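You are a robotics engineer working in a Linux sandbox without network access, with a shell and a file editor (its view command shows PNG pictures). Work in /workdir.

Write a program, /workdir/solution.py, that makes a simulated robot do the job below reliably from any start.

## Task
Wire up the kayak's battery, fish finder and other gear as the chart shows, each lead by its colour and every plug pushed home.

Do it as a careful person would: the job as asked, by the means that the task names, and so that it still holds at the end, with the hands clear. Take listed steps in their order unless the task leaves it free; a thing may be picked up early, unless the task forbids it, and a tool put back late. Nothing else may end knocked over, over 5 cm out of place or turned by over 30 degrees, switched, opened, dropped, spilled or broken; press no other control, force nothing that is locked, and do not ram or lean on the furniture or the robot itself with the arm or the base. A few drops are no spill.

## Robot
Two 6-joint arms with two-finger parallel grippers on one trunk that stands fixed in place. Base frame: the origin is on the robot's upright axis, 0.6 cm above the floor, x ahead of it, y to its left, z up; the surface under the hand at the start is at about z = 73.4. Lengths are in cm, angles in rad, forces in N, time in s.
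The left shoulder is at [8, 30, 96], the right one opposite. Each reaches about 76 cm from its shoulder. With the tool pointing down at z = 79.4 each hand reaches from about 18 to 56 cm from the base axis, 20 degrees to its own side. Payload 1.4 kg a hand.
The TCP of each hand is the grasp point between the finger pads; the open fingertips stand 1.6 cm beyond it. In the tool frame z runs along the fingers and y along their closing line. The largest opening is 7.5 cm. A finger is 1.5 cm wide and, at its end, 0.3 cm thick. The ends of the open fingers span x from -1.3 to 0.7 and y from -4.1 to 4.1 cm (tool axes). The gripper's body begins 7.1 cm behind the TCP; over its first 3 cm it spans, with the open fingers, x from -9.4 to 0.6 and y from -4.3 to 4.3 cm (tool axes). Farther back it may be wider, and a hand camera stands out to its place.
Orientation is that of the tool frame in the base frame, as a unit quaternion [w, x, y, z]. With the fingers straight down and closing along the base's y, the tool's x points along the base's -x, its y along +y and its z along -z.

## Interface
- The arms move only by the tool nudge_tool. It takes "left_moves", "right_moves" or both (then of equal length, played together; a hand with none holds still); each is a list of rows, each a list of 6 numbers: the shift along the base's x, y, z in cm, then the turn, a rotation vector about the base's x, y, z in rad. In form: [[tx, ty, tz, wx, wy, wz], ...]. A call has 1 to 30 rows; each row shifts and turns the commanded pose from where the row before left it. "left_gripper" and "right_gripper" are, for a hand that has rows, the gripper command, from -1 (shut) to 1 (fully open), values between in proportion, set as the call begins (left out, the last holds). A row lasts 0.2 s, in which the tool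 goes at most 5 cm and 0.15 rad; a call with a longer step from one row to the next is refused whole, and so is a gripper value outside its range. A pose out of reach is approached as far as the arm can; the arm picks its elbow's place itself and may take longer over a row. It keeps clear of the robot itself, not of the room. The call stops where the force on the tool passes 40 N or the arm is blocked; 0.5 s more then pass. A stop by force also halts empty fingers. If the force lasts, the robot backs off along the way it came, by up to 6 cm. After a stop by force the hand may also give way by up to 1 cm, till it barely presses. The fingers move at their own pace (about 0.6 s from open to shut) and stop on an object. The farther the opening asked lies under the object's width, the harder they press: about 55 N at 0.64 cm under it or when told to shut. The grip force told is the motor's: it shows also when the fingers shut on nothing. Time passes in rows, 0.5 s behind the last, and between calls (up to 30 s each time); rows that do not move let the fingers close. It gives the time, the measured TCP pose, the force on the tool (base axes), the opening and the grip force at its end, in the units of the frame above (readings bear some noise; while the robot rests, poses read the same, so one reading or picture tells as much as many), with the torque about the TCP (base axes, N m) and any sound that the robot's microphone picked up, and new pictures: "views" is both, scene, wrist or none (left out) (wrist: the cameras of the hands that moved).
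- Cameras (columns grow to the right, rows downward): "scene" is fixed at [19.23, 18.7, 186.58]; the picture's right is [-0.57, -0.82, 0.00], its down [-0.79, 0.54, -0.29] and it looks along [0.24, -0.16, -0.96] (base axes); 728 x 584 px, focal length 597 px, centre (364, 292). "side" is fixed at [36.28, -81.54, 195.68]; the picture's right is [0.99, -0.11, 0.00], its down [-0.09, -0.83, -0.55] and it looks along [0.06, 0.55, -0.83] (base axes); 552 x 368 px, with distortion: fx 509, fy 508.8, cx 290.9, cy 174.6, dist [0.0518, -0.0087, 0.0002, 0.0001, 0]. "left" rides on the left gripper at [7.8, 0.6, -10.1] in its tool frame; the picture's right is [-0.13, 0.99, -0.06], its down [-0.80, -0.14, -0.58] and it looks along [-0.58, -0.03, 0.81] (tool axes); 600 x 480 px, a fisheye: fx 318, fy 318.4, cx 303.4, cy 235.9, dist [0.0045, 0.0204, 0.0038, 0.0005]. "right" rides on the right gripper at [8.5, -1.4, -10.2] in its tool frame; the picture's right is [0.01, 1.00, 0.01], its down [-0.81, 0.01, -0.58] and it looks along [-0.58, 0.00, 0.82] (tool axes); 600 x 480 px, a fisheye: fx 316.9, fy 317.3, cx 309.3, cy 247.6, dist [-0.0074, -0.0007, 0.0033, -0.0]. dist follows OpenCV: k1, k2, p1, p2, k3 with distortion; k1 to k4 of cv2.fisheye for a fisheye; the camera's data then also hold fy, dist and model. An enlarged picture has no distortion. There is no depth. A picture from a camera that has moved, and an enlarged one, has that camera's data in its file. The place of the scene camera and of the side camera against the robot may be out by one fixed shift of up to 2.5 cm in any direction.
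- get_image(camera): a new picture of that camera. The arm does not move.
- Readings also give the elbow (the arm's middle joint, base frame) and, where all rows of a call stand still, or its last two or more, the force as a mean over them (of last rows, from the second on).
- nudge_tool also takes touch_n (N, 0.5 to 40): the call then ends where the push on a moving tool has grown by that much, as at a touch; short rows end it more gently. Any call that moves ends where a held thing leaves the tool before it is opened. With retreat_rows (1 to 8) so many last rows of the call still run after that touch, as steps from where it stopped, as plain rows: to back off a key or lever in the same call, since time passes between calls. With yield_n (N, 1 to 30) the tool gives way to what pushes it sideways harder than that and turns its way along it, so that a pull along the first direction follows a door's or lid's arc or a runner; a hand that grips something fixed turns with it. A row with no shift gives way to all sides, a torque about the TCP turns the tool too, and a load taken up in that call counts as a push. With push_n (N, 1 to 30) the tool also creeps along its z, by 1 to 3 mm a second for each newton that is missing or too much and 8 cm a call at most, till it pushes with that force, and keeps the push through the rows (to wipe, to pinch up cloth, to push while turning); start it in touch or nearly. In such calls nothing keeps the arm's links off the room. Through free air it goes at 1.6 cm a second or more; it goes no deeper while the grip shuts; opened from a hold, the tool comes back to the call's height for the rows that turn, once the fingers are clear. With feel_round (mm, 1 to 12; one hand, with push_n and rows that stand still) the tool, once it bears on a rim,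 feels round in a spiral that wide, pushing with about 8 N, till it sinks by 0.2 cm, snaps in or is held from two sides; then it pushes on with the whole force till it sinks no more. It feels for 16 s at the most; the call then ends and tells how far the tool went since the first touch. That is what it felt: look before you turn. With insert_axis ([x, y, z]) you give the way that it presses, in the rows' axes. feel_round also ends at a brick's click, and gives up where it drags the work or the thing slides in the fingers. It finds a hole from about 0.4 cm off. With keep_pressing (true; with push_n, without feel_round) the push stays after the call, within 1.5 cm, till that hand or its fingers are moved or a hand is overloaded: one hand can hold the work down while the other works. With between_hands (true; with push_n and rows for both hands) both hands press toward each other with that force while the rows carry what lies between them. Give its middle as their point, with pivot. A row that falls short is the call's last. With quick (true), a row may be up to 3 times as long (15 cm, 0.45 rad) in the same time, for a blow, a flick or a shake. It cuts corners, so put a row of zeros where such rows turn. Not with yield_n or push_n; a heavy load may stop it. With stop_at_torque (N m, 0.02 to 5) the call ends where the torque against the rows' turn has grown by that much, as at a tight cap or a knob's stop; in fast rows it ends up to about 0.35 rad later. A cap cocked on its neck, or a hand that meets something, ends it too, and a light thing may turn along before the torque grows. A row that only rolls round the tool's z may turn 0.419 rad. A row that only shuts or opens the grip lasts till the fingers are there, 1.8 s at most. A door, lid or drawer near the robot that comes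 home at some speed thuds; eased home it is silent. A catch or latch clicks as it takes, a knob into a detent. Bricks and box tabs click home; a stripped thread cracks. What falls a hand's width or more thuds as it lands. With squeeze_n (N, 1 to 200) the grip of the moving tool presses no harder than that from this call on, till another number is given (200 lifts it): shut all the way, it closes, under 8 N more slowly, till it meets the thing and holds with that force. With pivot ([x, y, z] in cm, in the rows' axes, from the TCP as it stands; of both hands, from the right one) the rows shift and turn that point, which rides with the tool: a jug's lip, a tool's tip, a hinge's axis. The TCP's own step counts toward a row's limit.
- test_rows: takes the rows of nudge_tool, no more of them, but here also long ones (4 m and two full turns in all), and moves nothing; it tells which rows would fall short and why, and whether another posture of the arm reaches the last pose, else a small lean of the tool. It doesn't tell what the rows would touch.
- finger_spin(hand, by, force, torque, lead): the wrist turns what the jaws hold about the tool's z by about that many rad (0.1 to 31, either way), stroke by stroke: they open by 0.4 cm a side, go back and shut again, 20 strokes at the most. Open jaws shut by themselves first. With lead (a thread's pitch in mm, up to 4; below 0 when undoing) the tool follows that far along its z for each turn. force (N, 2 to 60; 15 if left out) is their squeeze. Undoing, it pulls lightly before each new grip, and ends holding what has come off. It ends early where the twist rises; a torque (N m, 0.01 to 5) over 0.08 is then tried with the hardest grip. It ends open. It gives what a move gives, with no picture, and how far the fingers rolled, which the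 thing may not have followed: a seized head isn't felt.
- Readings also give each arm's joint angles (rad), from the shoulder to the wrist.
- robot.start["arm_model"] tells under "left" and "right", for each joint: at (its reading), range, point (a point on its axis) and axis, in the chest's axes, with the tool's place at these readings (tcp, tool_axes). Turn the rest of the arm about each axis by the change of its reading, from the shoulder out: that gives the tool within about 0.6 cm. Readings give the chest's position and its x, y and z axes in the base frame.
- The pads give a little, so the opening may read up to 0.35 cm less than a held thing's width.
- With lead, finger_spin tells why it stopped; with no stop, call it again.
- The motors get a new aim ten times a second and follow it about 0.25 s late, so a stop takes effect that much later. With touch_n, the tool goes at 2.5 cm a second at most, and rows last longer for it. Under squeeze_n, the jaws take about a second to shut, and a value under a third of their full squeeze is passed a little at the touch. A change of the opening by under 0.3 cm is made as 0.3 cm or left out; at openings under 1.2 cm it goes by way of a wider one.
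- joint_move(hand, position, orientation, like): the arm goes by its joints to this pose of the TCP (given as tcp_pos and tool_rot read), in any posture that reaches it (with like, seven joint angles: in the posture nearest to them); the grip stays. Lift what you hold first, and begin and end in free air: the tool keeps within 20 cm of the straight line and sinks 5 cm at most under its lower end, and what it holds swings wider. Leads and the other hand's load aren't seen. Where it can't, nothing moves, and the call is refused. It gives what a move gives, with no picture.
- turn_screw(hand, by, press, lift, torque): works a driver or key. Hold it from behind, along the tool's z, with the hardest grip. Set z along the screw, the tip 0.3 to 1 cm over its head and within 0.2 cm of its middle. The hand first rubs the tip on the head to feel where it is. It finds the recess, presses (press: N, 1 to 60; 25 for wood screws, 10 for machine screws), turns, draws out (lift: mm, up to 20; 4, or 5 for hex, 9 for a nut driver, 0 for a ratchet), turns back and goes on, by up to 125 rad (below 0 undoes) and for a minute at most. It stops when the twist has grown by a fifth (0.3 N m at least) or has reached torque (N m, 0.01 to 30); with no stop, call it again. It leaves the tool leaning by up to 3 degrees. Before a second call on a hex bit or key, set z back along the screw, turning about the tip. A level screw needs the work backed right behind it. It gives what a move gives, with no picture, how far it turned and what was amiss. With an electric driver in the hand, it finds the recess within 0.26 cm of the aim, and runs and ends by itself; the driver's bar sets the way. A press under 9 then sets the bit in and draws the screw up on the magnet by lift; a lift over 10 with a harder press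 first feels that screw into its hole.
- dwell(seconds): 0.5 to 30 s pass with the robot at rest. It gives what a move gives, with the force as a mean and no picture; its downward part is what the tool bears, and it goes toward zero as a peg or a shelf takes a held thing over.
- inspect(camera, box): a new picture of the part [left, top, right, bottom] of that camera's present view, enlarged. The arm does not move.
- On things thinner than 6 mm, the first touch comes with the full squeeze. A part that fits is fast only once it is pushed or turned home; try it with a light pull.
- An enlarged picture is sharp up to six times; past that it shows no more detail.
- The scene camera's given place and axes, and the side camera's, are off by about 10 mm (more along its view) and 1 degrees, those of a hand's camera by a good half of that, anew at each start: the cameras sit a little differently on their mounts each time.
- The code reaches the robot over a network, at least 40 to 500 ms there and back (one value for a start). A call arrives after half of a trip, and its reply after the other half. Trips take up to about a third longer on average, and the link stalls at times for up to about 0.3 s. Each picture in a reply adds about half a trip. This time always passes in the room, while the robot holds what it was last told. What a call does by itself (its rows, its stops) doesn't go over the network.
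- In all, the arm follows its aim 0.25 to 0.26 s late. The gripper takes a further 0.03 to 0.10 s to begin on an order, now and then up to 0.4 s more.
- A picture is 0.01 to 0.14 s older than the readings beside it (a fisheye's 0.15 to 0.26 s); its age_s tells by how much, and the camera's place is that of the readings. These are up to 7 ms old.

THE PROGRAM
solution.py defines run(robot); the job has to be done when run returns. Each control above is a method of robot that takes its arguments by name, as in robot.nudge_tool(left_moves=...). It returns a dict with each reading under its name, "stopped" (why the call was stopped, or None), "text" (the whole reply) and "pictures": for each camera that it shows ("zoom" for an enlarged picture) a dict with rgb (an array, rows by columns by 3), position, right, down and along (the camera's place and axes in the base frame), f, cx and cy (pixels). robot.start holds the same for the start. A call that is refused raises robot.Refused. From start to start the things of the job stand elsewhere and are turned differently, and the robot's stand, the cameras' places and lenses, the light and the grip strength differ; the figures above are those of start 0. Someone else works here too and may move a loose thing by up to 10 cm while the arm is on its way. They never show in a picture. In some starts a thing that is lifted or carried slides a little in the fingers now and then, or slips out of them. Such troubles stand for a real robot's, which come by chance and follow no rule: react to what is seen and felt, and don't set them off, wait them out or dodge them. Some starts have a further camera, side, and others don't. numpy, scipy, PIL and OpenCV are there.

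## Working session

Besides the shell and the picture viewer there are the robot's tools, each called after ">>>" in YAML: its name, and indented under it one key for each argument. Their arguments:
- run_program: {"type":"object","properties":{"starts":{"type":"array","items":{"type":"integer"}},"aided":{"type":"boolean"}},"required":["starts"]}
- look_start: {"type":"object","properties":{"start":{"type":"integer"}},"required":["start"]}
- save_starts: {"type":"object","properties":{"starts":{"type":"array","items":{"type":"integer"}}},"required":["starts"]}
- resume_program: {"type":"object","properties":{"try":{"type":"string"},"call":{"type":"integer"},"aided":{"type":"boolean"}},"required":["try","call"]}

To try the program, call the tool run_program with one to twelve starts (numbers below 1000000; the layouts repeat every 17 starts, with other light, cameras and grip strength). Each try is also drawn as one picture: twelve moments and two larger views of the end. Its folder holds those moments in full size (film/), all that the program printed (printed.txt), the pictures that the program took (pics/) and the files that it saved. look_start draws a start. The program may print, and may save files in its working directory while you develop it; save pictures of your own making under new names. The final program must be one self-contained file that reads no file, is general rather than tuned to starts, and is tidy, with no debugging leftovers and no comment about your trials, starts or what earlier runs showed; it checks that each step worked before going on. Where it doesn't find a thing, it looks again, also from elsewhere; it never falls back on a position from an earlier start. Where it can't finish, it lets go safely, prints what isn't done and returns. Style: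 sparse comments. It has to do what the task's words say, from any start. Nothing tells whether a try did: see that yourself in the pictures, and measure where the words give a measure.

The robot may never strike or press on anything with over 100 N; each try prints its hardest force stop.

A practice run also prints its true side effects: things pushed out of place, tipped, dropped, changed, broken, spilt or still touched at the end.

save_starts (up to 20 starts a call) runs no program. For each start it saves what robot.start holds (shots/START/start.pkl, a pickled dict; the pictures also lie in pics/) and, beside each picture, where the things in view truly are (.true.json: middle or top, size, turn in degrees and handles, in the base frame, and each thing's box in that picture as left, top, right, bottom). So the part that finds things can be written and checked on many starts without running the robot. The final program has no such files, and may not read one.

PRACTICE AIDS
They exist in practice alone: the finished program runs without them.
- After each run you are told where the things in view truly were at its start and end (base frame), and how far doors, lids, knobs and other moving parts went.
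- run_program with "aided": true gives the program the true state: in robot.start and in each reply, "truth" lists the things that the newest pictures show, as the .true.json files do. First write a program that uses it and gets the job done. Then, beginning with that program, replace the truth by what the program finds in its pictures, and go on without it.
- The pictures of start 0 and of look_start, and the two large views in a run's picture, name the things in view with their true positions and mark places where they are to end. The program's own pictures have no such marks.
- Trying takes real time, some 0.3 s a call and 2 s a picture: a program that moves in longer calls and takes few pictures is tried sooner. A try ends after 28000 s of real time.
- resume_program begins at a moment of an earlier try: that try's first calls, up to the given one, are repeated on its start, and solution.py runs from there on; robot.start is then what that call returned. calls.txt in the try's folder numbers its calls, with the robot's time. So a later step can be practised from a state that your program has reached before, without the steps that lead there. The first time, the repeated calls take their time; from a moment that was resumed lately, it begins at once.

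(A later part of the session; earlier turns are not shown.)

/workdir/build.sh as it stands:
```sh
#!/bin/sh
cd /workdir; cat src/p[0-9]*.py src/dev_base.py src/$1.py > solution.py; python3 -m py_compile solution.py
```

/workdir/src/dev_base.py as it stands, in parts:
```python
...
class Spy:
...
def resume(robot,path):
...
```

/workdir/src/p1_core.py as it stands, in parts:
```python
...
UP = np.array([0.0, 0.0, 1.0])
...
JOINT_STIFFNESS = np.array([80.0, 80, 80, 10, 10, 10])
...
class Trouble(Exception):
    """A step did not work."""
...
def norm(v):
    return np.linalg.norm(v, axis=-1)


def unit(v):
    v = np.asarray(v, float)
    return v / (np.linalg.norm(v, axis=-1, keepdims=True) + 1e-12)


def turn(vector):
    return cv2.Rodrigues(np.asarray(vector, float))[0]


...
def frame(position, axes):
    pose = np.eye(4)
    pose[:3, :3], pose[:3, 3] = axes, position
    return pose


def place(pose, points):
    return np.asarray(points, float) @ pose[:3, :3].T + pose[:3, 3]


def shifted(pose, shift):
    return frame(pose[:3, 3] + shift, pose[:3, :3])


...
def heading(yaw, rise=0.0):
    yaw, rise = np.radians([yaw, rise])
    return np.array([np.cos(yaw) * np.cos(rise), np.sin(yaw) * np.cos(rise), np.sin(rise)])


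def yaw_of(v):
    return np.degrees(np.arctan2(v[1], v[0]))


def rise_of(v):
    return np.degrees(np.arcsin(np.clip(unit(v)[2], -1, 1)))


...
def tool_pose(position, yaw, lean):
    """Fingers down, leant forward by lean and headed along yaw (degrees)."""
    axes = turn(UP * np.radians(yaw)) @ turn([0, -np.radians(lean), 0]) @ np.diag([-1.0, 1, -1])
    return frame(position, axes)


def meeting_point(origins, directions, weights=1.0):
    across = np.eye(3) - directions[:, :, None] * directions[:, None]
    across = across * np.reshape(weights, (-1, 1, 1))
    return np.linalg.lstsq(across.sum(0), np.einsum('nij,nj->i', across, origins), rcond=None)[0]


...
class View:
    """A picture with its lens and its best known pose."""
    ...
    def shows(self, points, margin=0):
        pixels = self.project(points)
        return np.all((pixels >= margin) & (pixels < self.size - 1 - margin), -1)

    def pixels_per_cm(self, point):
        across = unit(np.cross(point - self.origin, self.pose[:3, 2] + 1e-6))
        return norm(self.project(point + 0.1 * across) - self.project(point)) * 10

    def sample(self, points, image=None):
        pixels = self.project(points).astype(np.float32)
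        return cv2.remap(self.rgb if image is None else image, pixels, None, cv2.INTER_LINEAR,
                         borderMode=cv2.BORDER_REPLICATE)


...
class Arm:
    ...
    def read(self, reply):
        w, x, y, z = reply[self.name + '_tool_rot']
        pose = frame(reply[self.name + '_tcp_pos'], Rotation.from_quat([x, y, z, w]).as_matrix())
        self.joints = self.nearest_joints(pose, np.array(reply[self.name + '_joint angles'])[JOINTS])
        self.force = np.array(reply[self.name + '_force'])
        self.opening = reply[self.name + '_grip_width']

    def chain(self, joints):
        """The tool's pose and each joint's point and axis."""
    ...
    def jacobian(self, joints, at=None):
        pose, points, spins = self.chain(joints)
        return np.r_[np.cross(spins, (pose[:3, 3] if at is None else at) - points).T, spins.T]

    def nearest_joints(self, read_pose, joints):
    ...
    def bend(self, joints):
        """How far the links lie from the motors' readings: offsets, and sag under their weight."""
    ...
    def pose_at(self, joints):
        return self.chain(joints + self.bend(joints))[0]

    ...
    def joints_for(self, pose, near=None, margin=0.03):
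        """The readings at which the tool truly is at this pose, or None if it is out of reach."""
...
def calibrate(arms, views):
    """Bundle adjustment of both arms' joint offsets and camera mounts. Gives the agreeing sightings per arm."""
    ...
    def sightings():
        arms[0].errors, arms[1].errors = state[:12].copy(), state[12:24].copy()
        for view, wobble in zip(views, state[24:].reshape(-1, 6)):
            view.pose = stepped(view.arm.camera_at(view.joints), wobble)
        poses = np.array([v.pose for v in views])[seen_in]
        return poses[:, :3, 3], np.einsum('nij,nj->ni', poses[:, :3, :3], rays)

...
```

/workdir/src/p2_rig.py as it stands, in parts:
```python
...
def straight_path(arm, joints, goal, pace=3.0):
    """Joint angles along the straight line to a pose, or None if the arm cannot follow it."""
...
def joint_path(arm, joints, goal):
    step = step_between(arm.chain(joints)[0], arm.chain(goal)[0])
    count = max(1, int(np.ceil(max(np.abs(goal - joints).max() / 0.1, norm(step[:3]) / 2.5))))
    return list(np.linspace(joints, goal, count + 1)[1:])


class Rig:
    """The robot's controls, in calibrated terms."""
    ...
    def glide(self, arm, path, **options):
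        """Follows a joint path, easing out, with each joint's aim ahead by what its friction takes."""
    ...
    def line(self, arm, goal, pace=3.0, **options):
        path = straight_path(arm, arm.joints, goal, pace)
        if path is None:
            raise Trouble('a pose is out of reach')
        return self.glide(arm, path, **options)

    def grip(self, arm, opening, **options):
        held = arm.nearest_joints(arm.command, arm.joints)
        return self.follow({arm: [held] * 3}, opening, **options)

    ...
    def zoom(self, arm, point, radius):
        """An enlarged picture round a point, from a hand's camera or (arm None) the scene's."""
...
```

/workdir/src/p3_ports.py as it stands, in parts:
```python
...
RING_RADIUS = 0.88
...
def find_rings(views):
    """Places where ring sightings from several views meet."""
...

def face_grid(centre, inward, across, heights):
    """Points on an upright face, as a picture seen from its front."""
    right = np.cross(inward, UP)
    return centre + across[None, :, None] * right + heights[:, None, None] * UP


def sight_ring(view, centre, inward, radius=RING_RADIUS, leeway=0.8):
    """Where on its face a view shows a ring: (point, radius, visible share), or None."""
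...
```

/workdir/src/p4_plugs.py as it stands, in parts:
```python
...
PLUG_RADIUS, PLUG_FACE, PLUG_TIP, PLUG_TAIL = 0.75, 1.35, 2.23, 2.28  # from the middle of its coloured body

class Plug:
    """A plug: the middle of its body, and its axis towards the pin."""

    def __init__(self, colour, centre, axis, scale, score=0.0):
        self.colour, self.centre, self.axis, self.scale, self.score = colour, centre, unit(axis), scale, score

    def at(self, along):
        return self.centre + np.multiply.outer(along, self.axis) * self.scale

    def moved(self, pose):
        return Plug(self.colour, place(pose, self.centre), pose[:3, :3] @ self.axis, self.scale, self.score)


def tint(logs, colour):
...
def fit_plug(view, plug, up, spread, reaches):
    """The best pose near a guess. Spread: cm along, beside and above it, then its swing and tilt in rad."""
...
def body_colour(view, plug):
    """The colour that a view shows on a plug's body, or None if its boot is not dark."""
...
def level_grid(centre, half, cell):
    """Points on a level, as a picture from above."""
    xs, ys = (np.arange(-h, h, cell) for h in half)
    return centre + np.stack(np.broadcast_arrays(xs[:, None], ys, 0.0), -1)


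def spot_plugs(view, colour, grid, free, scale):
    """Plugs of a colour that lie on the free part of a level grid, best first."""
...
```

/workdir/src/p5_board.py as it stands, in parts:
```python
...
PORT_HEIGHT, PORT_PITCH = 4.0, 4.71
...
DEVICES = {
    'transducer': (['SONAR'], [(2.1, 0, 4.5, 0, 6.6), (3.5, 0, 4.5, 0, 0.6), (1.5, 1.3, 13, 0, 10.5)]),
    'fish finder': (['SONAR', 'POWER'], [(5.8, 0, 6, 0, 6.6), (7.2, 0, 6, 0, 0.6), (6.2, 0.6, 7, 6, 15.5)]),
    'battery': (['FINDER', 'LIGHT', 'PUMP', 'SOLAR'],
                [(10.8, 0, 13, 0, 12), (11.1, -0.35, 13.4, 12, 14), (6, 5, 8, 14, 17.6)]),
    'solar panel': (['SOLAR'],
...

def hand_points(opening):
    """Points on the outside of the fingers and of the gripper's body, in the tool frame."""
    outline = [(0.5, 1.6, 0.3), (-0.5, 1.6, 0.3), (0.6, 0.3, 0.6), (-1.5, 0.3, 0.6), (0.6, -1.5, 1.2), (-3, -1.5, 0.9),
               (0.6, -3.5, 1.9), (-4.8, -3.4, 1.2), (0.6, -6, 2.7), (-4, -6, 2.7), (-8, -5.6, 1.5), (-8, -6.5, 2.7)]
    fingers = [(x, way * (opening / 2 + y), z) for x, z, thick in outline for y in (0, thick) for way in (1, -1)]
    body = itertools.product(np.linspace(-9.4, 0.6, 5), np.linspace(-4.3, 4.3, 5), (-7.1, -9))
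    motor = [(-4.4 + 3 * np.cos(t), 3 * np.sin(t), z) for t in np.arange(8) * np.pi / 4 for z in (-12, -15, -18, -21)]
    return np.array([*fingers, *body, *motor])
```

View /workdir/tmp/a.jpg

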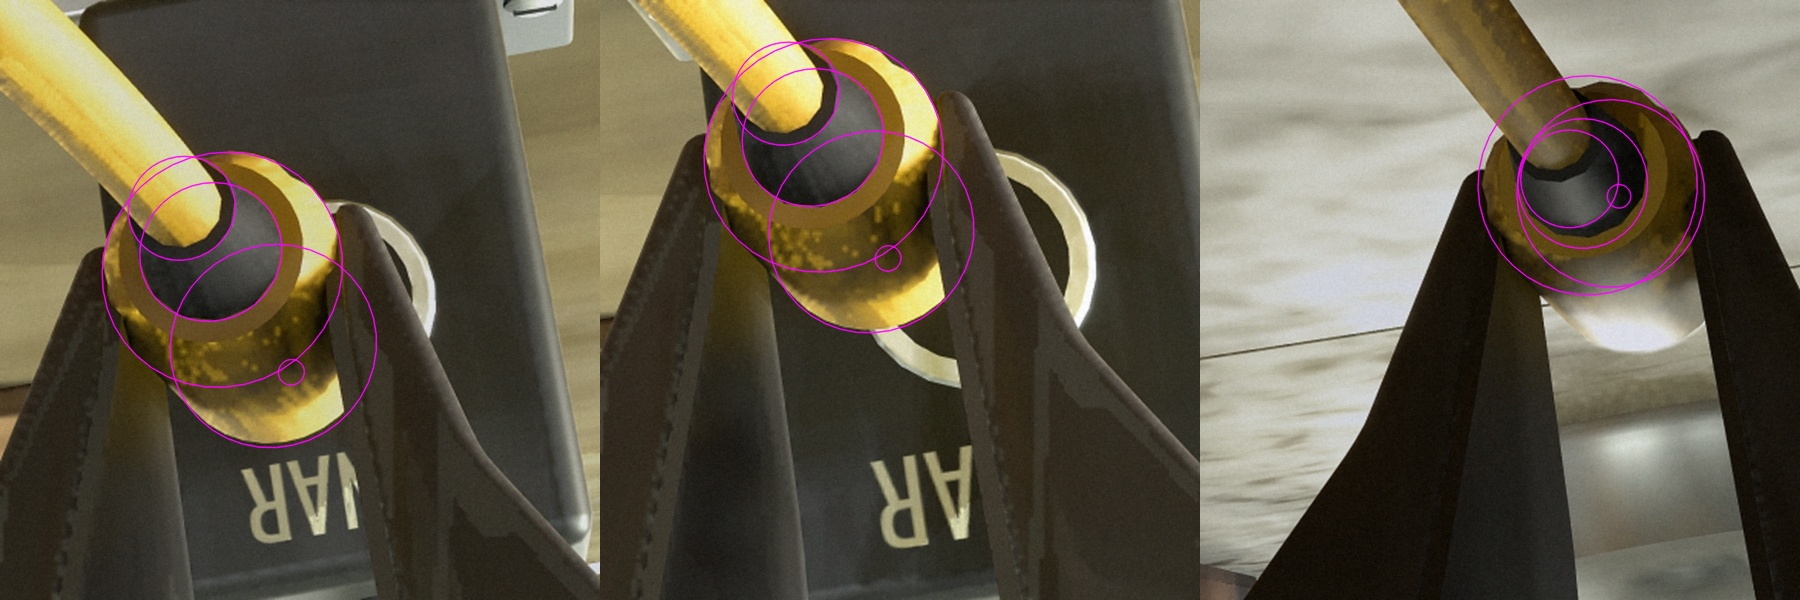

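```bash
cd /workdir && python3 - <<'E'
s=open('/workdir/src/p5_board.py').read()
s=s[:s.index("def hand_points")]
s+='''class Port:
    def __init__(self, device, word, centre, inward):
        self.device, self.word, self.centre, self.inward = device, word, centre, inward
        self.colour = None  # of the plug that is home in it

    def __str__(self):
        return f'{self.device} {self.word}'


def inward_of(centres):
    along = np.linalg.svd((centres - centres.mean(0)) * [1, 1, 0])[2][0]
    return np.cross(along * np.sign(along[1]), UP)


def port_row(rings):
    """The ten ports from left to right: the battery's four, evenly spaced, between six on one line."""
    rings = np.reshape(sorted(rings, key=lambda ring: -ring[1]), (-1, 3))
    if len(rings) >= 10:
        rings = rings[np.abs(rings[:, 2] - np.median(rings[:, 2])) < 1]
    for row in map(np.array, itertools.combinations(rings[:16], 10)):
        fixed, steps = row[[0, 1, 2, 7, 8, 9]], np.diff(row[3:7], axis=0)
        if (np.ptp(fixed @ inward_of(fixed)) < 1.2 and norm(steps - steps.mean(0)).max() < 0.6
                and abs(norm(steps).mean() / PORT_PITCH - 1) < 0.2 and norm(np.diff(row, axis=0)).min() > 3):
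            return row
    return None


class Board:
    """The devices on the bench."""

    def __init__(self, row):
        fixed = row[[0, 1, 2, 7, 8, 9]]
        self.middle, self.inward = fixed.mean(0), inward_of(fixed)
        self.scale = norm(row[3] - row[6]) / 3 / PORT_PITCH
        self.level = np.polyfit(row[:, 1], row[:, 2] - PORT_HEIGHT * self.scale, 1)
        names = [(device, word) for device, (words, _) in DEVICES.items() for word in words]
        self.ports = {name: Port(*name, centre, inward_of(row[3:7]) if name[0] == 'battery' else self.inward)
                      for name, centre in zip(names, row)}

    def ports_of(self, device):
        return [port for port in self.ports.values() if port.device == device]

    def height(self, points):
        return points[..., 2] - np.polyval(self.level, points[..., 1])

    def at_height(self, point, height):
        return point + UP * (height - self.height(point))

    def seated_plug(self, port, colour, gap=0.0):
        return Plug(colour, port.centre - port.inward * (PLUG_FACE * self.scale + gap), port.inward, self.scale)

    def clearance(self, points):
        """Each point's distance from the devices and from the plugs in them."""
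        bulks = [(self.ports_of(device), boxes) for device, (_, boxes) in DEVICES.items()]
        bulks += [([port], [(0.75, -4.5, 0, 3.2, 4.8)]) for port in self.ports.values() if port.colour]
        nearest, heights = np.inf, self.height(points)
        for ports, boxes in bulks:
            offsets, inward = points - np.mean([port.centre for port in ports], 0), ports[0].inward
            aside = np.abs(offsets[..., 0] * inward[1] - offsets[..., 1] * inward[0])
            depth = offsets @ inward
            for half, front, back, bottom, top in np.array(boxes) * self.scale:
                beyond = np.array([aside - half, np.maximum(front - depth, depth - back),
                                   np.maximum(bottom - heights, heights - top)])
                nearest = np.minimum(nearest, np.sqrt(np.sum(beyond.clip(0) ** 2, 0)) + beyond.max(0).clip(None, 0))
        return nearest

    def follow_battery(self, views):
        """Finds the battery's ports anew if it has been moved, and tells whether it has."""
        ports = self.ports_of('battery')
        centres = np.array([port.centre for port in ports])
        middle, cell = centres.mean(0), 0.2
        grid = level_grid(middle, (18, 22), cell)
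        marks = np.max([ring_marks(view, grid, ports[0].inward, RING_RADIUS * self.scale) for view in views], 0)
        shifts = level_grid(np.zeros(3), (13, 13), cell)
        turns = [turn(UP * angle) for angle in np.linspace(-0.6, 0.6, 61)]
        scores = np.zeros((len(turns),) + shifts.shape[:2])
        for score, turned in zip(scores, turns):
            for centre in middle + (centres - middle) @ turned.T:
                cells = (centre + shifts - grid[0, 0])[..., 1::-1] / cell
                score += cv2.remap(marks, cells.astype(np.float32), None, cv2.INTER_LINEAR) / 4
        if scores.max() < max(0.3, 1.12 * scores[27:34, norm(shifts) < 0.9].max()):
            return False
        k, i, j = np.unravel_index(scores.argmax(), scores.shape)
        for port in ports:
            port.centre, port.inward = middle + shifts[i, j] + turns[k] @ (port.centre - middle), turns[k] @ port.inward
        return True


def hand_points(opening):
    """Points on the outside of the fingers and of the gripper's body, in the tool frame."""
    outline = [(0.5, 1.6, 0.3), (-0.5, 1.6, 0.3), (0.6, 0.3, 0.6), (-1.5, 0.3, 0.6), (0.6, -1.5, 1.2), (-3, -1.5, 0.9),
               (0.6, -3.5, 1.9), (-5, -3.4, 1.2), (-7.3, -4.7, 1.5), (-9.2, -5.3, 2), (0.6, -6, 2.7), (-4, -6, 2.7)]
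    fingers = [(x, way * (opening / 2 + y), z) for x, z, thick in outline for y in (0, thick) for way in (1, -1)]
    body = itertools.product(np.linspace(-9.4, 0.6, 5), np.linspace(-4.3, 4.3, 5), (-7.1, -9))
    motor = [(-4.4 + 3 * np.cos(t), 3 * np.sin(t), z) for t in np.arange(8) * np.pi / 4 for z in (-12, -15, -18, -21)]
    return np.array([*fingers, *body, *motor])


OPENING = 2.5
HAND = hand_points(OPENING)
FINGERTIPS = HAND[:8]


def arm_clearance(board, arm, joints, held=None):
    """The least room between hand, camera, wrist or held plug and the gear, the bench or the robot's shoulders."""
    pose, _, spins = arm.chain(joints + arm.bend(joints))
    hand, camera = place(pose, HAND), place(pose, arm.camera[:3, 3])
    wrist = place(pose, [-4.4, 0, -16.6]) + np.outer([0, 4, 7], spins[4])
    plug = held.moved(pose).at(np.array([-1.5, 0, 1.5])) if held else np.zeros((0, 3))
    points = np.r_[hand, [camera], wrist, plug]
    radii = np.repeat([0, 1.3, 3.6, 0.75], [len(hand), 1, len(wrist), len(plug)])
    shoulders = np.max([points[:, 0] - 14, points[:, 2] - 92, 82 - points[:, 2], np.abs(points[:, 1]) - 42], 0)
    return min(np.min(np.minimum(board.clearance(points), shoulders) - radii), board.height(camera) - 1.1)


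'''
open('/workdir/src/p5_board.py','w').write(s)
s=open('/workdir/src/p3_ports.py').read()
s=s.replace("def face_grid(",'''def ring_marks(view, grid, inward, radius):
    """How much of an upright ring a view shows round each point of a grid, 0 to 1."""
    white = view.logs(0.6).min(2)
    marks = 0
    for angle in np.arange(20) * np.pi / 10:
        spoke = np.cross(inward, UP) * np.cos(angle) + UP * np.sin(angle)
        inner, crest, outer = (view.sample(grid + spoke * radius * part, white) for part in (0.6, 1, 1.45))
        marks += np.tanh((crest - np.maximum(inner, outer)) / 0.4).clip(0) / 20
    return marks * view.shows(grid, 3)


def face_grid(''')
open('/workdir/src/p3_ports.py','w').write(s)
s=open('/workdir/src/p4_plugs.py').read()
s+='''def cross_plugs(sightings):
    """The plug that two (view, plug) sightings agree on, or None."""
    origins = np.array([view.origin for view, _ in sightings])
    ends, first = [], sightings[0][1]
    for along in (0.8, -2.0):
        rays = unit(np.array([plug.at(along) for _, plug in sightings]) - origins)
        ends.append(meeting_point(origins, rays))
        if norm(np.cross(ends[-1] - origins, rays)).max() > 0.25:
            return None
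    if abs(norm(ends[0] - ends[1]) / first.scale - 2.8) > 0.4:
        return None
    return Plug(first.colour, ends[0] + (ends[1] - ends[0]) * 0.8 / 2.8, ends[0] - ends[1], first.scale, first.score)


class Clutter:
    """Where views show leads on a level grid."""

    def __init__(self, views, grid):
        self.grid, self.cell = grid, grid[0, 1, 1] - grid[0, 0, 1]
        disc = cv2.getStructuringElement(cv2.MORPH_ELLIPSE, (int(2.6 / self.cell) | 1,) * 2)
        nearest = np.argmin([norm(grid - view.origin) + 999 * ~view.shows(grid) for view in views], 0)
        self.strength = {colour: 0 for colour in COLOURS}
        for k, view in enumerate(views):
            logs = view.sample(grid, view.logs(0.06 * view.pixels_per_cm(grid.mean((0, 1)))))
            for colour in COLOURS:
                ridges = cv2.morphologyEx(tint(logs, colour), cv2.MORPH_TOPHAT, disc)
                self.strength[colour] += ridges * (nearest == k) * view.shows(grid)
        self.mask = np.max(list(self.strength.values()), 0) > 0.27

    def room(self, points, ignoring):
        """Each point's distance from the leads, leaving out the plug that is to be taken."""
        offsets = (self.grid - ignoring.centre)[..., :2]
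        axis = unit(ignoring.axis[:2])
        along, aside = offsets @ axis / ignoring.scale, np.abs(offsets @ [-axis[1], axis[0]]) / ignoring.scale
        own = ((np.abs(along) < 1.6) & (aside < 0.98)) | ((along < 2.4) & (along > -4.5) & (aside < 0.6))
        distance = cv2.distanceTransform((~self.mask | own).astype(np.uint8), cv2.DIST_L2, 5) * self.cell
        cells = (points - self.grid[0, 0])[..., :2] / self.cell
        return ndimage.map_coordinates(distance.clip(0, 9), np.moveaxis(cells, -1, 0), order=1, mode='nearest')


'''
s=s.replace("\n\n\nclass Plug:","\nCOLOURS = ['red', 'white', 'blue', 'green', 'yellow']\n\n\nclass Plug:")
open('/workdir/src/p4_plugs.py','w').write(s)
E
cat > src/p6_plan.py <<'E'
# ---------------------------------------------------------------- planning

PAD = np.array([0.05, 0, 1.17])  # where a plug lies between the fingertips, in the tool frame
CARRY_HEIGHT = 6.3


class Grasp:
    """A way to take a plug: how far along it, with what lean and roll, and whether from behind."""

    def __init__(self, arm, along, lean, roll=0, reverse=False):
        self.arm, self.along, self.lean, self.roll, self.reverse = arm, along, lean, roll, reverse

    def pose(self, plug):
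        yaw = yaw_of(plug.axis) + 180 * self.reverse
        lean = self.lean + min(0, rise_of(plug.axis)) * (self.lean > 40)
        axes = turn(heading(yaw) * np.radians(self.roll)) @ tool_pose(0, yaw, lean)[:3, :3]
        pose = frame(plug.at(self.along) - axes @ PAD, axes)
        floor = min(plug.centre[2], plug.at(self.along)[2]) - PLUG_RADIUS * plug.scale
        return shifted(pose, UP * (floor + 0.12 - place(pose, FINGERTIPS)[:, 2].min()))

    def held(self, plug):
        return plug.moved(np.linalg.inv(self.pose(plug)))


def pose_holding(held, plug, roll=0):
    """The tool's pose, fingers side by side, that puts a held plug in another's place."""
    def axes(axis, side):
        side = unit(side - axis * (side @ axis))
        return np.c_[axis, side, np.cross(axis, side)]

    side = turn(plug.axis * np.radians(roll)) @ np.cross(UP, plug.axis) * -np.sign(held.axis[0])
    turned = axes(plug.axis, side) @ axes(held.axis, np.array([0, 1.0, 0])).T
    return frame(plug.centre - turned @ held.centre, turned)


class Planner:
    """Chooses poses and paths that the arms can reach without touching anything."""

    def __init__(self, board, arms):
        self.board, self.arms = board, arms

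    def cost(self, arm, poses, least=0.25):
        """How cramped a run of poses is for an arm; infinite if it cannot take them."""
        joints, cost = None, 0
        for pose in poses:
            joints = arm.joints_for(pose, joints)
            room = -1 if joints is None else arm_clearance(self.board, arm, joints)
            if room < least:
                return np.inf
            slack = min(np.min(joints - arm.limits[0]), np.min(arm.limits[1] - joints), joints[2] - 0.45)
            cost = max(cost, 4 * max(0, 1 - room) + 12 * max(0, 0.25 - slack) + abs(joints[5]) + abs(joints[0]))
        return cost

    def taking(self, grasp, plug, clutter=None):
        pose = grasp.pose(plug)
        cost = self.cost(grasp.arm, [shifted(pose, UP * rise) for rise in (0, 2, 4, 5.5)]) + abs(grasp.roll) / 4
        if clutter and cost < np.inf:
            cost += 40 * max(0, 0.25 - clutter.room(place(pose, FINGERTIPS), plug).min())
        return cost

    def plugging(self, arm, held, port):
        """The cost of plugging in a held plug, and the hand's best roll for it."""
        def cost(roll):
            poses = [pose_holding(held, self.board.seated_plug(port, held.colour, gap), roll) for gap in (0, 4)]
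            return self.cost(arm, poses, least=-0.25) + abs(roll) / 8

        return min((cost(roll), roll) for roll in (0, -15, 15))

    def direct(self, plug, ports, clutter=None):
        """Ways to take a plug and plug it in with the same grip: (cost, grasp, port), best first."""
        ways = []
        for arm, lean, roll in itertools.product(self.arms, (42, 46), (0, -12, 12)):
            grasp = Grasp(arm, -0.5, lean, roll)
            cost = self.taking(grasp, plug, clutter)
            if cost < np.inf:
                ways += [(cost + self.plugging(arm, grasp.held(plug), port)[0], grasp, port) for port in ports]
        return sorted((way for way in ways if way[0] < np.inf), key=lambda way: way[0])

    def route(self, arm, goal, held=None):
        """A joint path to a pose: straight if that is clear, else by way of poses farther from the gear."""
        end = arm.joints_for(goal)
        if end is None:
            raise Trouble('a pose is out of reach')
        start = arm.pose
        wanted = min(1.5, *(arm_clearance(self.board, arm, joints, held) - 0.15 for joints in (arm.joints, end)))
        lowest = min(place(pose, HAND)[:, 2].min() for pose in (start, goal)) - 1
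        detours = [(0, 0), (0, 3), (0, 7), (2, 11)] if held else [(0, 0), (4, 0), (4, 4), (10, 0), (10, 6), (18, 4)]
        for legs in sorted(itertools.product(detours, repeat=2), key=np.sum):
            stops = [shifted(pose, UP * up - self.board.inward * back)
                     for pose, (up, back) in zip((start, goal), legs) if up or back]
            path = [arm.joints]
            for stop in stops + [goal]:
                joints = arm.joints_for(stop)
                if joints is None:
                    break
                leg = straight_path(arm, path[-1], stop, 2.5) or joint_path(arm, path[-1], joints)
                if any(arm_clearance(self.board, arm, joints, held) < wanted
                       or place(arm.pose_at(joints), HAND)[:, 2].min() < lowest for joints in leg):
                    break
                path += leg
            else:
                return path[1:]
        raise Trouble('there is no clear way')

    def overhead(self, point, first=None):
        """An arm and a pose from which its camera looks down on a point."""
        for arm in sorted(self.arms, key=lambda arm: (arm is not first, norm(arm.points[0] - point))):
            bearing = yaw_of(point - arm.points[0])
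            for lean, height, swing in itertools.product((0, -12, 12), (9, 13, 17), (0, -40, 40, -80, 80)):
                ahead = heading(bearing + swing) * (2 - height * np.tan(np.radians(lean)))
                pose = tool_pose(point + ahead + UP * height, bearing + swing, lean)
                if self.cost(arm, [pose], least=1.5) < np.inf:
                    return arm, pose
        raise Trouble('a plug cannot be looked at')

    def lookout(self, arm, aside):
        """A pose high over the bench's front, from which the camera sees the leads and the ports."""
        along = np.cross(UP, self.board.inward)
        aim = self.board.middle + along * (aside * arm.side - self.board.middle[1]) / along[1]
        lean = np.degrees(np.arctan2(aim[0] - 14, 35)) - 35
        return tool_pose([28, aside * arm.side, aim[2] + 23], 0, np.clip(lean, 5, 22))


E
cat > src/p7_job.py <<'E'
# ---------------------------------------------------------------- the job

CHART = {
    'red': (('battery', 'FINDER'), ('fish finder', 'POWER')),
    'white': (('battery', 'LIGHT'), ('stern light', 'LIGHT')),
    'blue': (('battery', 'PUMP'), ('bilge pump', 'PUMP')),
    'green': (('battery', 'SOLAR'), ('solar panel', 'SOLAR')),
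    'yellow': (('fish finder', 'SONAR'), ('transducer', 'SONAR')),
}

# Poses for the first look round, left hand then right: x, outwards, z, yaw outwards, lean.
SURVEY = [((31, 30, 93, 0, 15),) * 2, ((31, 34, 90, 40, 35),) * 2, ((32, 44, 88, -35, 40),) * 2,
          ((33, 22, 85, 0, 45),) * 2, ((33, 45, 97, 10, 10), (32, 2, 86, -10, 42)),
          ((35, 40, 99, -50, 50), (33, 5, 97, -35, 20)), ((33, 25, 100, 0, 40),) * 2,
          ((33, 5, 97, -35, 20), (35, 40, 99, -50, 50)), ((32, 2, 86, -10, 42), (33, 45, 97, 10, 10))]


class Job:
    def __init__(self, robot):
        self.rig = Rig(robot)
        self.board = self.planner = None

    # ---- looking

    def views_from(self, paths):
        reply = self.rig.follow({arm: path + path[-1:] * 2 for arm, path in paths.items()}, views='wrist')
        return [View(reply['pictures'][arm.name], arm) for arm in paths]

    def survey(self):
        rig = self.rig
        views = [View(rig.robot.start['pictures'][arm.name], arm) for arm in rig.arms]
        for stop in SURVEY:
            views += self.views_from({
                arm: straight_path(arm, arm.joints, tool_pose([x, y * arm.side, z], yaw * arm.side, lean)) or [arm.joints]
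                for arm, (x, y, z, yaw, lean) in zip(rig.arms, stop)})
        calibrate(rig.arms, views)
        row = port_row(find_rings(views))
        if row is None:
            raise Trouble('the ten ports were not found')
        self.board = Board(row)
        self.planner = Planner(self.board, rig.arms)

    def look_out(self, aside=22):
        for arm in self.rig.arms:
            if arm.pose[1, 3] * arm.side < 12:
                self.travel(arm, self.planner.lookout(arm, aside))
        views = self.views_from({arm: self.planner.route(arm, self.planner.lookout(arm, aside)) for arm in self.rig.arms})
        self.board.follow_battery(views)
        return views

    def loose_plugs(self, views, colour, grid):
        board, found = self.board, []
        free = (board.clearance(grid) > 0.3) & ((grid - board.middle) @ board.inward < 8)
        seated = [board.seated_plug(port, colour) for port in board.ports.values() if port.colour == colour]
        for view in views:
            found += [plug for plug in spot_plugs(view, colour, grid, free, board.scale)
                      if all(norm(np.cross(other.centre - view.origin, unit(plug.centre - view.origin))) > 1.3
                             for other in seated)]
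        found.sort(key=lambda plug: -plug.score)
        return [plug for k, plug in enumerate(found) if all(norm(plug.centre - other.centre) > 1.4 for other in found[:k])]

    def bench_grid(self):
        middle = self.board.at_height(self.board.middle * [1, 0, 1] - [10, 0, 0], PLUG_RADIUS * self.board.scale)
        return level_grid(middle, (26, 68), 0.125)

    def examine(self, plug, first=None):
        """Looks down on a plug from close by. Gives the view, the plug as it shows there and what lies round it."""
        arm, pose = self.planner.overhead(plug.centre, first)
        self.travel(arm, pose)
        view = self.rig.zoom(arm, plug.centre, 6)
        seen = fit_plug(view, plug, UP, [0.5, 0.5, 0.25, 0.15, 0.12], [0.3, 0.15, 0.07])
        if seen.score < 0.55 or body_colour(view, seen) != plug.colour:
            raise Trouble(f'the {plug.colour} plug is not where it was seen')
        return view, seen, Clutter([view], level_grid(seen.centre, (5.5, 5.5), 0.06))

    # ---- moving

    def travel(self, arm, goal, held=None, **options):
        other = self.rig.other(arm)
        if goal[1, 3] * arm.side < 12 and other.pose[1, 3] * other.side < 36 or self.board.height(other.pose[:3, 3]) < 20:
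            aside = tool_pose([24, 44 * other.side, self.board.middle[2] + 23], 40 * other.side, 10)
            self.rig.glide(other, self.planner.route(other, aside))
        reply = self.rig.glide(arm, self.planner.route(arm, goal, held), **options)
        if reply['stopped']:
            raise Trouble(f'the {arm.name} arm was stopped: {reply["stopped"]}')

    def take(self, grasp, view, plug):
        """Picks a plug up. Gives it in the tool frame."""
        rig, arm = self.rig, grasp.arm
        self.travel(arm, shifted(grasp.pose(plug), UP * 5.5), opening=OPENING)
        behind = rig.zoom(arm, plug.centre, 4)
        again = fit_plug(behind, plug, UP, [0.15, 0.25, 0.25, 0.06, 0.1], [0.2, 0.1, 0.05])
        plug = cross_plugs([(view, plug), (behind, again)]) if again.score > 0.4 else None
        if plug is None:
            raise Trouble('a plug has moved')
        pose = grasp.pose(plug)
        for rise in (1.8, 0.8, 0):
            rig.line(arm, shifted(pose, UP * rise), pace=0.8)
        for _ in range(3):
            miss = place(arm.pose, PAD) - place(pose, PAD)
            if abs(miss @ plug.axis) < 0.15 and miss[2] < 0.12:
                break
            rig.line(arm, pose)
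        if miss[2] > 0.3:
            raise Trouble('the fingers do not get down beside a plug')
        rig.grip(arm, 0)
        held = plug.moved(np.linalg.inv(arm.pose))
        held = Plug(held.colour, held.centre * [1, 0, 1], held.axis * [1, 0, 1], held.scale)
        self.check_grip(arm)
        rig.line(arm, shifted(pose, UP * 5.5), pace=1.2)
        self.check_grip(arm)
        return held

    def check_grip(self, arm):
        if not -0.45 < arm.opening - 2 * PLUG_RADIUS * self.board.scale < 0.05:
            raise Trouble('the fingers do not hold one plug')

    def gauge(self, arm, held, port, leeway):
        """Measures the held plug and the port's ring in one picture."""
        self.check_grip(arm)
        guess = held.moved(arm.pose)
        view = self.rig.zoom(arm, (guess.centre + port.centre) / 2, 2 + norm(np.cross(guess.centre - port.centre, port.inward)) / 2)
        ring = sight_ring(view, port.centre, port.inward, RING_RADIUS * self.board.scale, leeway)
        seen = fit_plug(view, guess, np.cross(guess.axis, arm.pose[:3, 1]), [0.15, 0.06, 0.15, 0.03, 0.08], [0.2, 0.1, 0.05])
        return seen.moved(np.linalg.inv(arm.pose_at(view.joints))), ring

    def plug_in(self, arm, held, port):
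        rig, board = self.rig, self.board
        roll = self.planner.plugging(arm, held, port)[1]
        right = np.cross(port.inward, UP)

        def before(gap, offset=0):
            pin = (PLUG_TIP - PLUG_FACE) * board.scale
            return shifted(pose_holding(held, board.seated_plug(port, held.colour, pin + gap), roll), offset)

        peeks = [before(3, right * way + UP * (CARRY_HEIGHT - PORT_HEIGHT)) for way in (3, -3)]
        self.travel(arm, min(peeks, key=lambda pose: self.planner.cost(arm, [pose])), held)
        if board.follow_battery([rig.look(arm)]):
            raise Trouble('the battery has moved')
        ring = self.gauge(arm, held, port, 0.8)[1]
        if not ring or ring[2] < 0.4:
            raise Trouble(f'the port {port} is not seen')
        port.centre = ring[0]
        for offset in [(0, 0), (0, 0), (0, 0.25), (0, -0.25), (0.25, 0), (-0.25, 0)]:
            offset = right * offset[0] + UP * offset[1]
            rig.line(arm, before(2.2), pace=1)
            rig.line(arm, before(1.0), pace=0.6)
            held, ring = self.gauge(arm, held, port, 0.25)
            if ring and norm(ring[0] - port.centre) < 0.3:
                port.centre = ring[0]
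            rig.line(arm, before(0.4, offset), pace=0.4)
            if self.push_home(arm, held, port, before(0, offset)):
                port.colour = held.colour
                rig.grip(arm, OPENING)
                rig.line(arm, shifted(arm.pose, UP * 3 - port.inward * 1.2), pace=0.8)
                return
        raise Trouble(f'the {held.colour} plug does not go into {port}')

    def push_home(self, arm, held, port, touching):
        """Pushes straight along the port, harder and harder, until the plug snaps in."""
        rig, tip = self.rig, held.at(PLUG_TIP)
        rig.line(arm, touching, pace=0.3)
        lag = arm.nearest_joints(arm.command, arm.joints) - arm.joints
        depths, snapped, last = [], False, 0

        def press(forces):
            depth = (place(arm.pose, tip) - place(touching, tip)) @ port.inward
            joints = arm.joints_for(shifted(touching, port.inward * depth), arm.joints, margin=-0.1)
            give = port.inward @ arm.jacobian(joints, place(arm.chain(joints)[0], tip))[:3] / 100 / JOINT_STIFFNESS
            return rig.follow({arm: [joints + lag + give * force for force in forces]})

        for force in (3, 9, 13, 16, 19, 22):
            reply = press([(last + force) / 2] + [force] * 3)
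            last = force
            miss = place(arm.pose, tip) - place(touching, tip)
            depths.append(miss @ port.inward)
            snapped = 'snap' in reply['text']
            if (snapped or reply['stopped'] or norm(miss - port.inward * depths[-1]) > 0.45 + 0.02 * force
                    or force == 9 and depths[1] - depths[0] < 0.2):
                break
        press([last * part * (not reply['stopped']) for part in (0.6, 0.3, 0)])
        rig.follow({arm: [arm.joints + arm.droop]})
        return snapped

    # ---- the whole

    def open_ports(self, colour):
        return [self.board.ports[name] for name in CHART[colour] if not self.board.ports[name].colour]

    def connect(self, colour):
        """Plugs in one end of a lead."""
        ports = self.open_ports(colour)
        plugs = self.loose_plugs(self.look_out(), colour, self.bench_grid())[:len(ports)]
        plugs.sort(key=lambda plug: plug.centre[1])
        ports.sort(key=lambda port: port.centre[1])
        ways = [(cost + 6 * (ports.index(port) != k), grasp, port, plug) for k, plug in enumerate(plugs)
                for cost, grasp, port in self.planner.direct(plug, ports)]
        if not ways:
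            raise Trouble(f'no {colour} plug can be taken')
        _, grasp, port, plug = min(ways, key=lambda way: way[0])
        view, plug, clutter = self.examine(plug, grasp.arm)
        ways = self.planner.direct(plug, [port], clutter)
        if not ways:
            raise Trouble(f'the {colour} plug cannot be taken')
        grasp = ways[0][1]
        self.plug_in(grasp.arm, self.take(grasp, view, plug), port)

    def let_go(self):
        for arm in self.rig.arms:
            if arm.opening < OPENING - 0.4:
                pose = arm.pose
                back = max(0, 8 - self.board.clearance(pose[:3, 3]))
                self.rig.line(arm, shifted(pose, -self.board.inward * back))
                self.rig.line(arm, shifted(arm.pose, UP * (0.4 - self.board.height(place(arm.pose, FINGERTIPS)).min())), pace=1)
                self.rig.grip(arm, OPENING)
            if self.board.height(arm.pose[:3, 3]) < 6:
                self.rig.line(arm, shifted(arm.pose, UP * 5))


E
cat > src/d1.py <<'E'
import traceback
LOG=[];FITS=[]
def fmt(x):
    if isinstance(x,Plug): return '%s%s y%.0f r%.0f s%.2f'%(x.colour[0],x.centre,yaw_of(x.axis),rise_of(x.axis),x.score)
    if isinstance(x,Grasp): return 'G(%s %.1f l%d r%d %d)'%(x.arm.name[0],x.along,x.lean,x.roll,x.reverse)
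    if isinstance(x,Arm): return x.name[0].upper()
    if isinstance(x,(list,tuple)): return '('+' '.join(fmt(y) for y in x[:5])+')'
    if isinstance(x,np.ndarray): return str(x[:3,3]) if x.shape==(4,4) else str(x) if x.size<7 else ''
    if isinstance(x,float): return '%.2f'%x
    if isinstance(x,(View,Clutter,Job,Board,Planner,Rig)): return ''
    return str(x)
SPY=[None]
def trace(cls,name):
    f=getattr(cls,name)
    def g(*a,**k):
        n=SPY[0].n
        try: r=f(*a,**k)
        except Trouble as e:
            print('[%d]'%n,name,*[fmt(x) for x in a],'!!',e);raise
        print('[%d]'%n,name,*[fmt(x) for x in a],'->',fmt(r));return r
    setattr(cls,name,g)
def hook(job):
    SPY[0]=job.rig.robot
    for n in ('loose_plugs','examine','take','gauge','push_home','relay','lay_down','tug'):
        if hasattr(Job,n): trace(Job,n)
    fb=Board.follow_battery
    def g(s,v):
        r=fb(s,v)
        if r: print('BATTERY MOVED',[p.centre for p in s.ports_of('battery')])
        return r
    Board.follow_battery=g
    fp=fit_plug
    def fit(view,plug,up,spread,reaches):
        r=fp(view,plug,up,spread,reaches)
        if len(reaches)>1: FITS.append((SPY[0].n,view,plug,up,spread,reaches,r))
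        return r
    globals()['fit_plug']=fit
    fo=Rig.follow;ph=Job.push_home;cur=[]
    def push(s,arm,held,port,T):
        cur[:]=[arm,held.at(PLUG_TIP),port,T];e=place(arm.pose,cur[1])-place(T,cur[1]);print('   push',np.array([e@port.inward,e@np.cross(UP,port.inward),e[2]]),end=' ')
        try: return ph(s,arm,held,port,T)
        finally: cur.clear()
    def follow(s,paths,*a,**k):
        r=fo(s,paths,*a,**k)
        x=[l for l in r['text'].split('\n') if not l.startswith(('left_','right_','left j','right j','chest','clock','stops so')) and l.strip() and 'age_s' not in l]
        if cur:
            arm,tip,port,T=cur;e=place(arm.pose,tip)-place(T,tip)
            print('%.0fN:%.2f,%.2f,%.2f'%(-arm.force@port.inward,e@port.inward,e@np.cross(UP,port.inward),e[2]),*x,end=' ')
        elif x: print('  #',SPY[0].n,' | '.join(x)[:300],[(a.force,a.opening) for a in paths])
        elif any(norm(a.force)>7 for a in paths): print('  #',SPY[0].n,'force',[a.force for a in paths])
        return r
    Rig.follow=follow;Job.push_home=push
    lo=Job.look_out
    def look(s,*a,**k):
        pickle.dump(dict(start=s.rig.robot.start,arms=s.rig.arms,job={k:v for k,v in s.__dict__.items() if k!='rig'}),open('S%d.pkl'%SPY[0].n,'wb'))
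        r=lo(s,*a,**k);LOG.append((SPY[0].n,r));return r
    Job.look_out=look
def run(robot):
    if RESUME:
        rig,D=resume(robot,RESUME);rig.robot.n=int(RESUME.split('/S')[1][:-4])
        job=Job.__new__(Job);job.__dict__.update(D['job']);job.rig=rig;job.planner.arms=rig.arms
    else: job=Job(Spy(robot))
    hook(job)
    try: main(job)
    except Exception: traceback.print_exc(file=sys.stdout)
    pickle.dump(dict(looks=LOG,fits=FITS,board=job.board,arms=job.rig.arms),open('L.pkl','wb'))
    print('DONE',sum(bool(p.colour) for p in job.board.ports.values()),'cpu',time.process_time())
    print(' '*3000)
def main(job):
    if not RESUME: job.survey();print('scale',job.board.scale)
    for colour in list(CHART)*2:
        for _ in job.open_ports(colour):
            try: job.connect(colour)
            except Trouble as e:
                print('TROUBLE',e);job.let_go()
    job.look_out()
RESUME=None
E
./build.sh d1
```

```text
(no output)
```

>>> run_program:
  starts: [47]
  aided: true

```text
start 47: the program ran to its end; ended at 806 s after 381 calls; force stops 2, the hardest at 42 N; side effects: none; picture: runs/016_start47/film.png
truly, at the start (base frame, cm): white lead middle [30.2, -6.7, 74.3]; white plug middle [31.2, 22.0, 74.7], turned -167.0 degrees; white plug middle [24.0, -35.8, 74.7], turned -143.0 degrees; blue lead middle [38.2, -29.1, 74.5]; blue plug middle [33.6, -9.2, 74.7], turned 31.0 degrees; blue plug middle [38.4, -49.5, 74.7], turned -176.0 degrees; yellow lead middle [40.8, 10.4, 74.3]; yellow plug middle [40.8, 27.0, 74.7], turned -38.0 degrees; yellow plug middle [40.9, -6.2, 74.7], turned -148.0 degrees; green lead middle [40.8, -22.5, 74.4]; green plug middle [38.7, -6.8, 74.7], turned -50.0 degrees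; green plug middle [38.1, -37.7, 74.8], turned -113.0 degrees; red lead middle [46.4, 18.5, 74.4]; red plug middle [49.5, 34.4, 74.7], turned -117.0 degrees; red plug middle [43.4, 2.3, 74.7], turned -79.0 degrees; kayak battery middle [56.1, -4.2, 82.8], turned -84.0 degrees
truly, at the end (base frame, cm): white lead middle [30.3, -11.4, 71.3]; white plug middle [49.0, -2.7, 78.5], turned -81.0 degrees; white plug middle [20.0, -13.1, 48.0], turned -128.0 degrees; blue lead middle [37.4, -29.2, 74.5]; blue plug middle [34.7, -8.8, 74.7], turned 27.0 degrees; blue plug middle [38.6, -49.7, 74.7], turned 156.0 degrees; yellow lead middle [41.9, 23.6, 77.5]; yellow plug middle [51.1, 27.1, 78.4], turned -82.0 degrees; yellow plug middle [49.8, 16.9, 78.4], turned -131.0 degrees; green lead middle [39.9, -21.1, 74.4]; green plug middle [44.3, -5.9, 74.7], turned -97.0 degrees; green plug middle [37.5, -36.9, 74.8], turned -95.0 degrees; red lead middle [40.3, 11.8, 75.6]; red plug middle [40.4, 27.3, 74.7], turned 9.0 degrees; red plug middle [48.6, 2.2, 78.4], turned 102.0 degrees; kayak battery middle [57.4, -4.0, 82.8], turned -84.0 degrees
```

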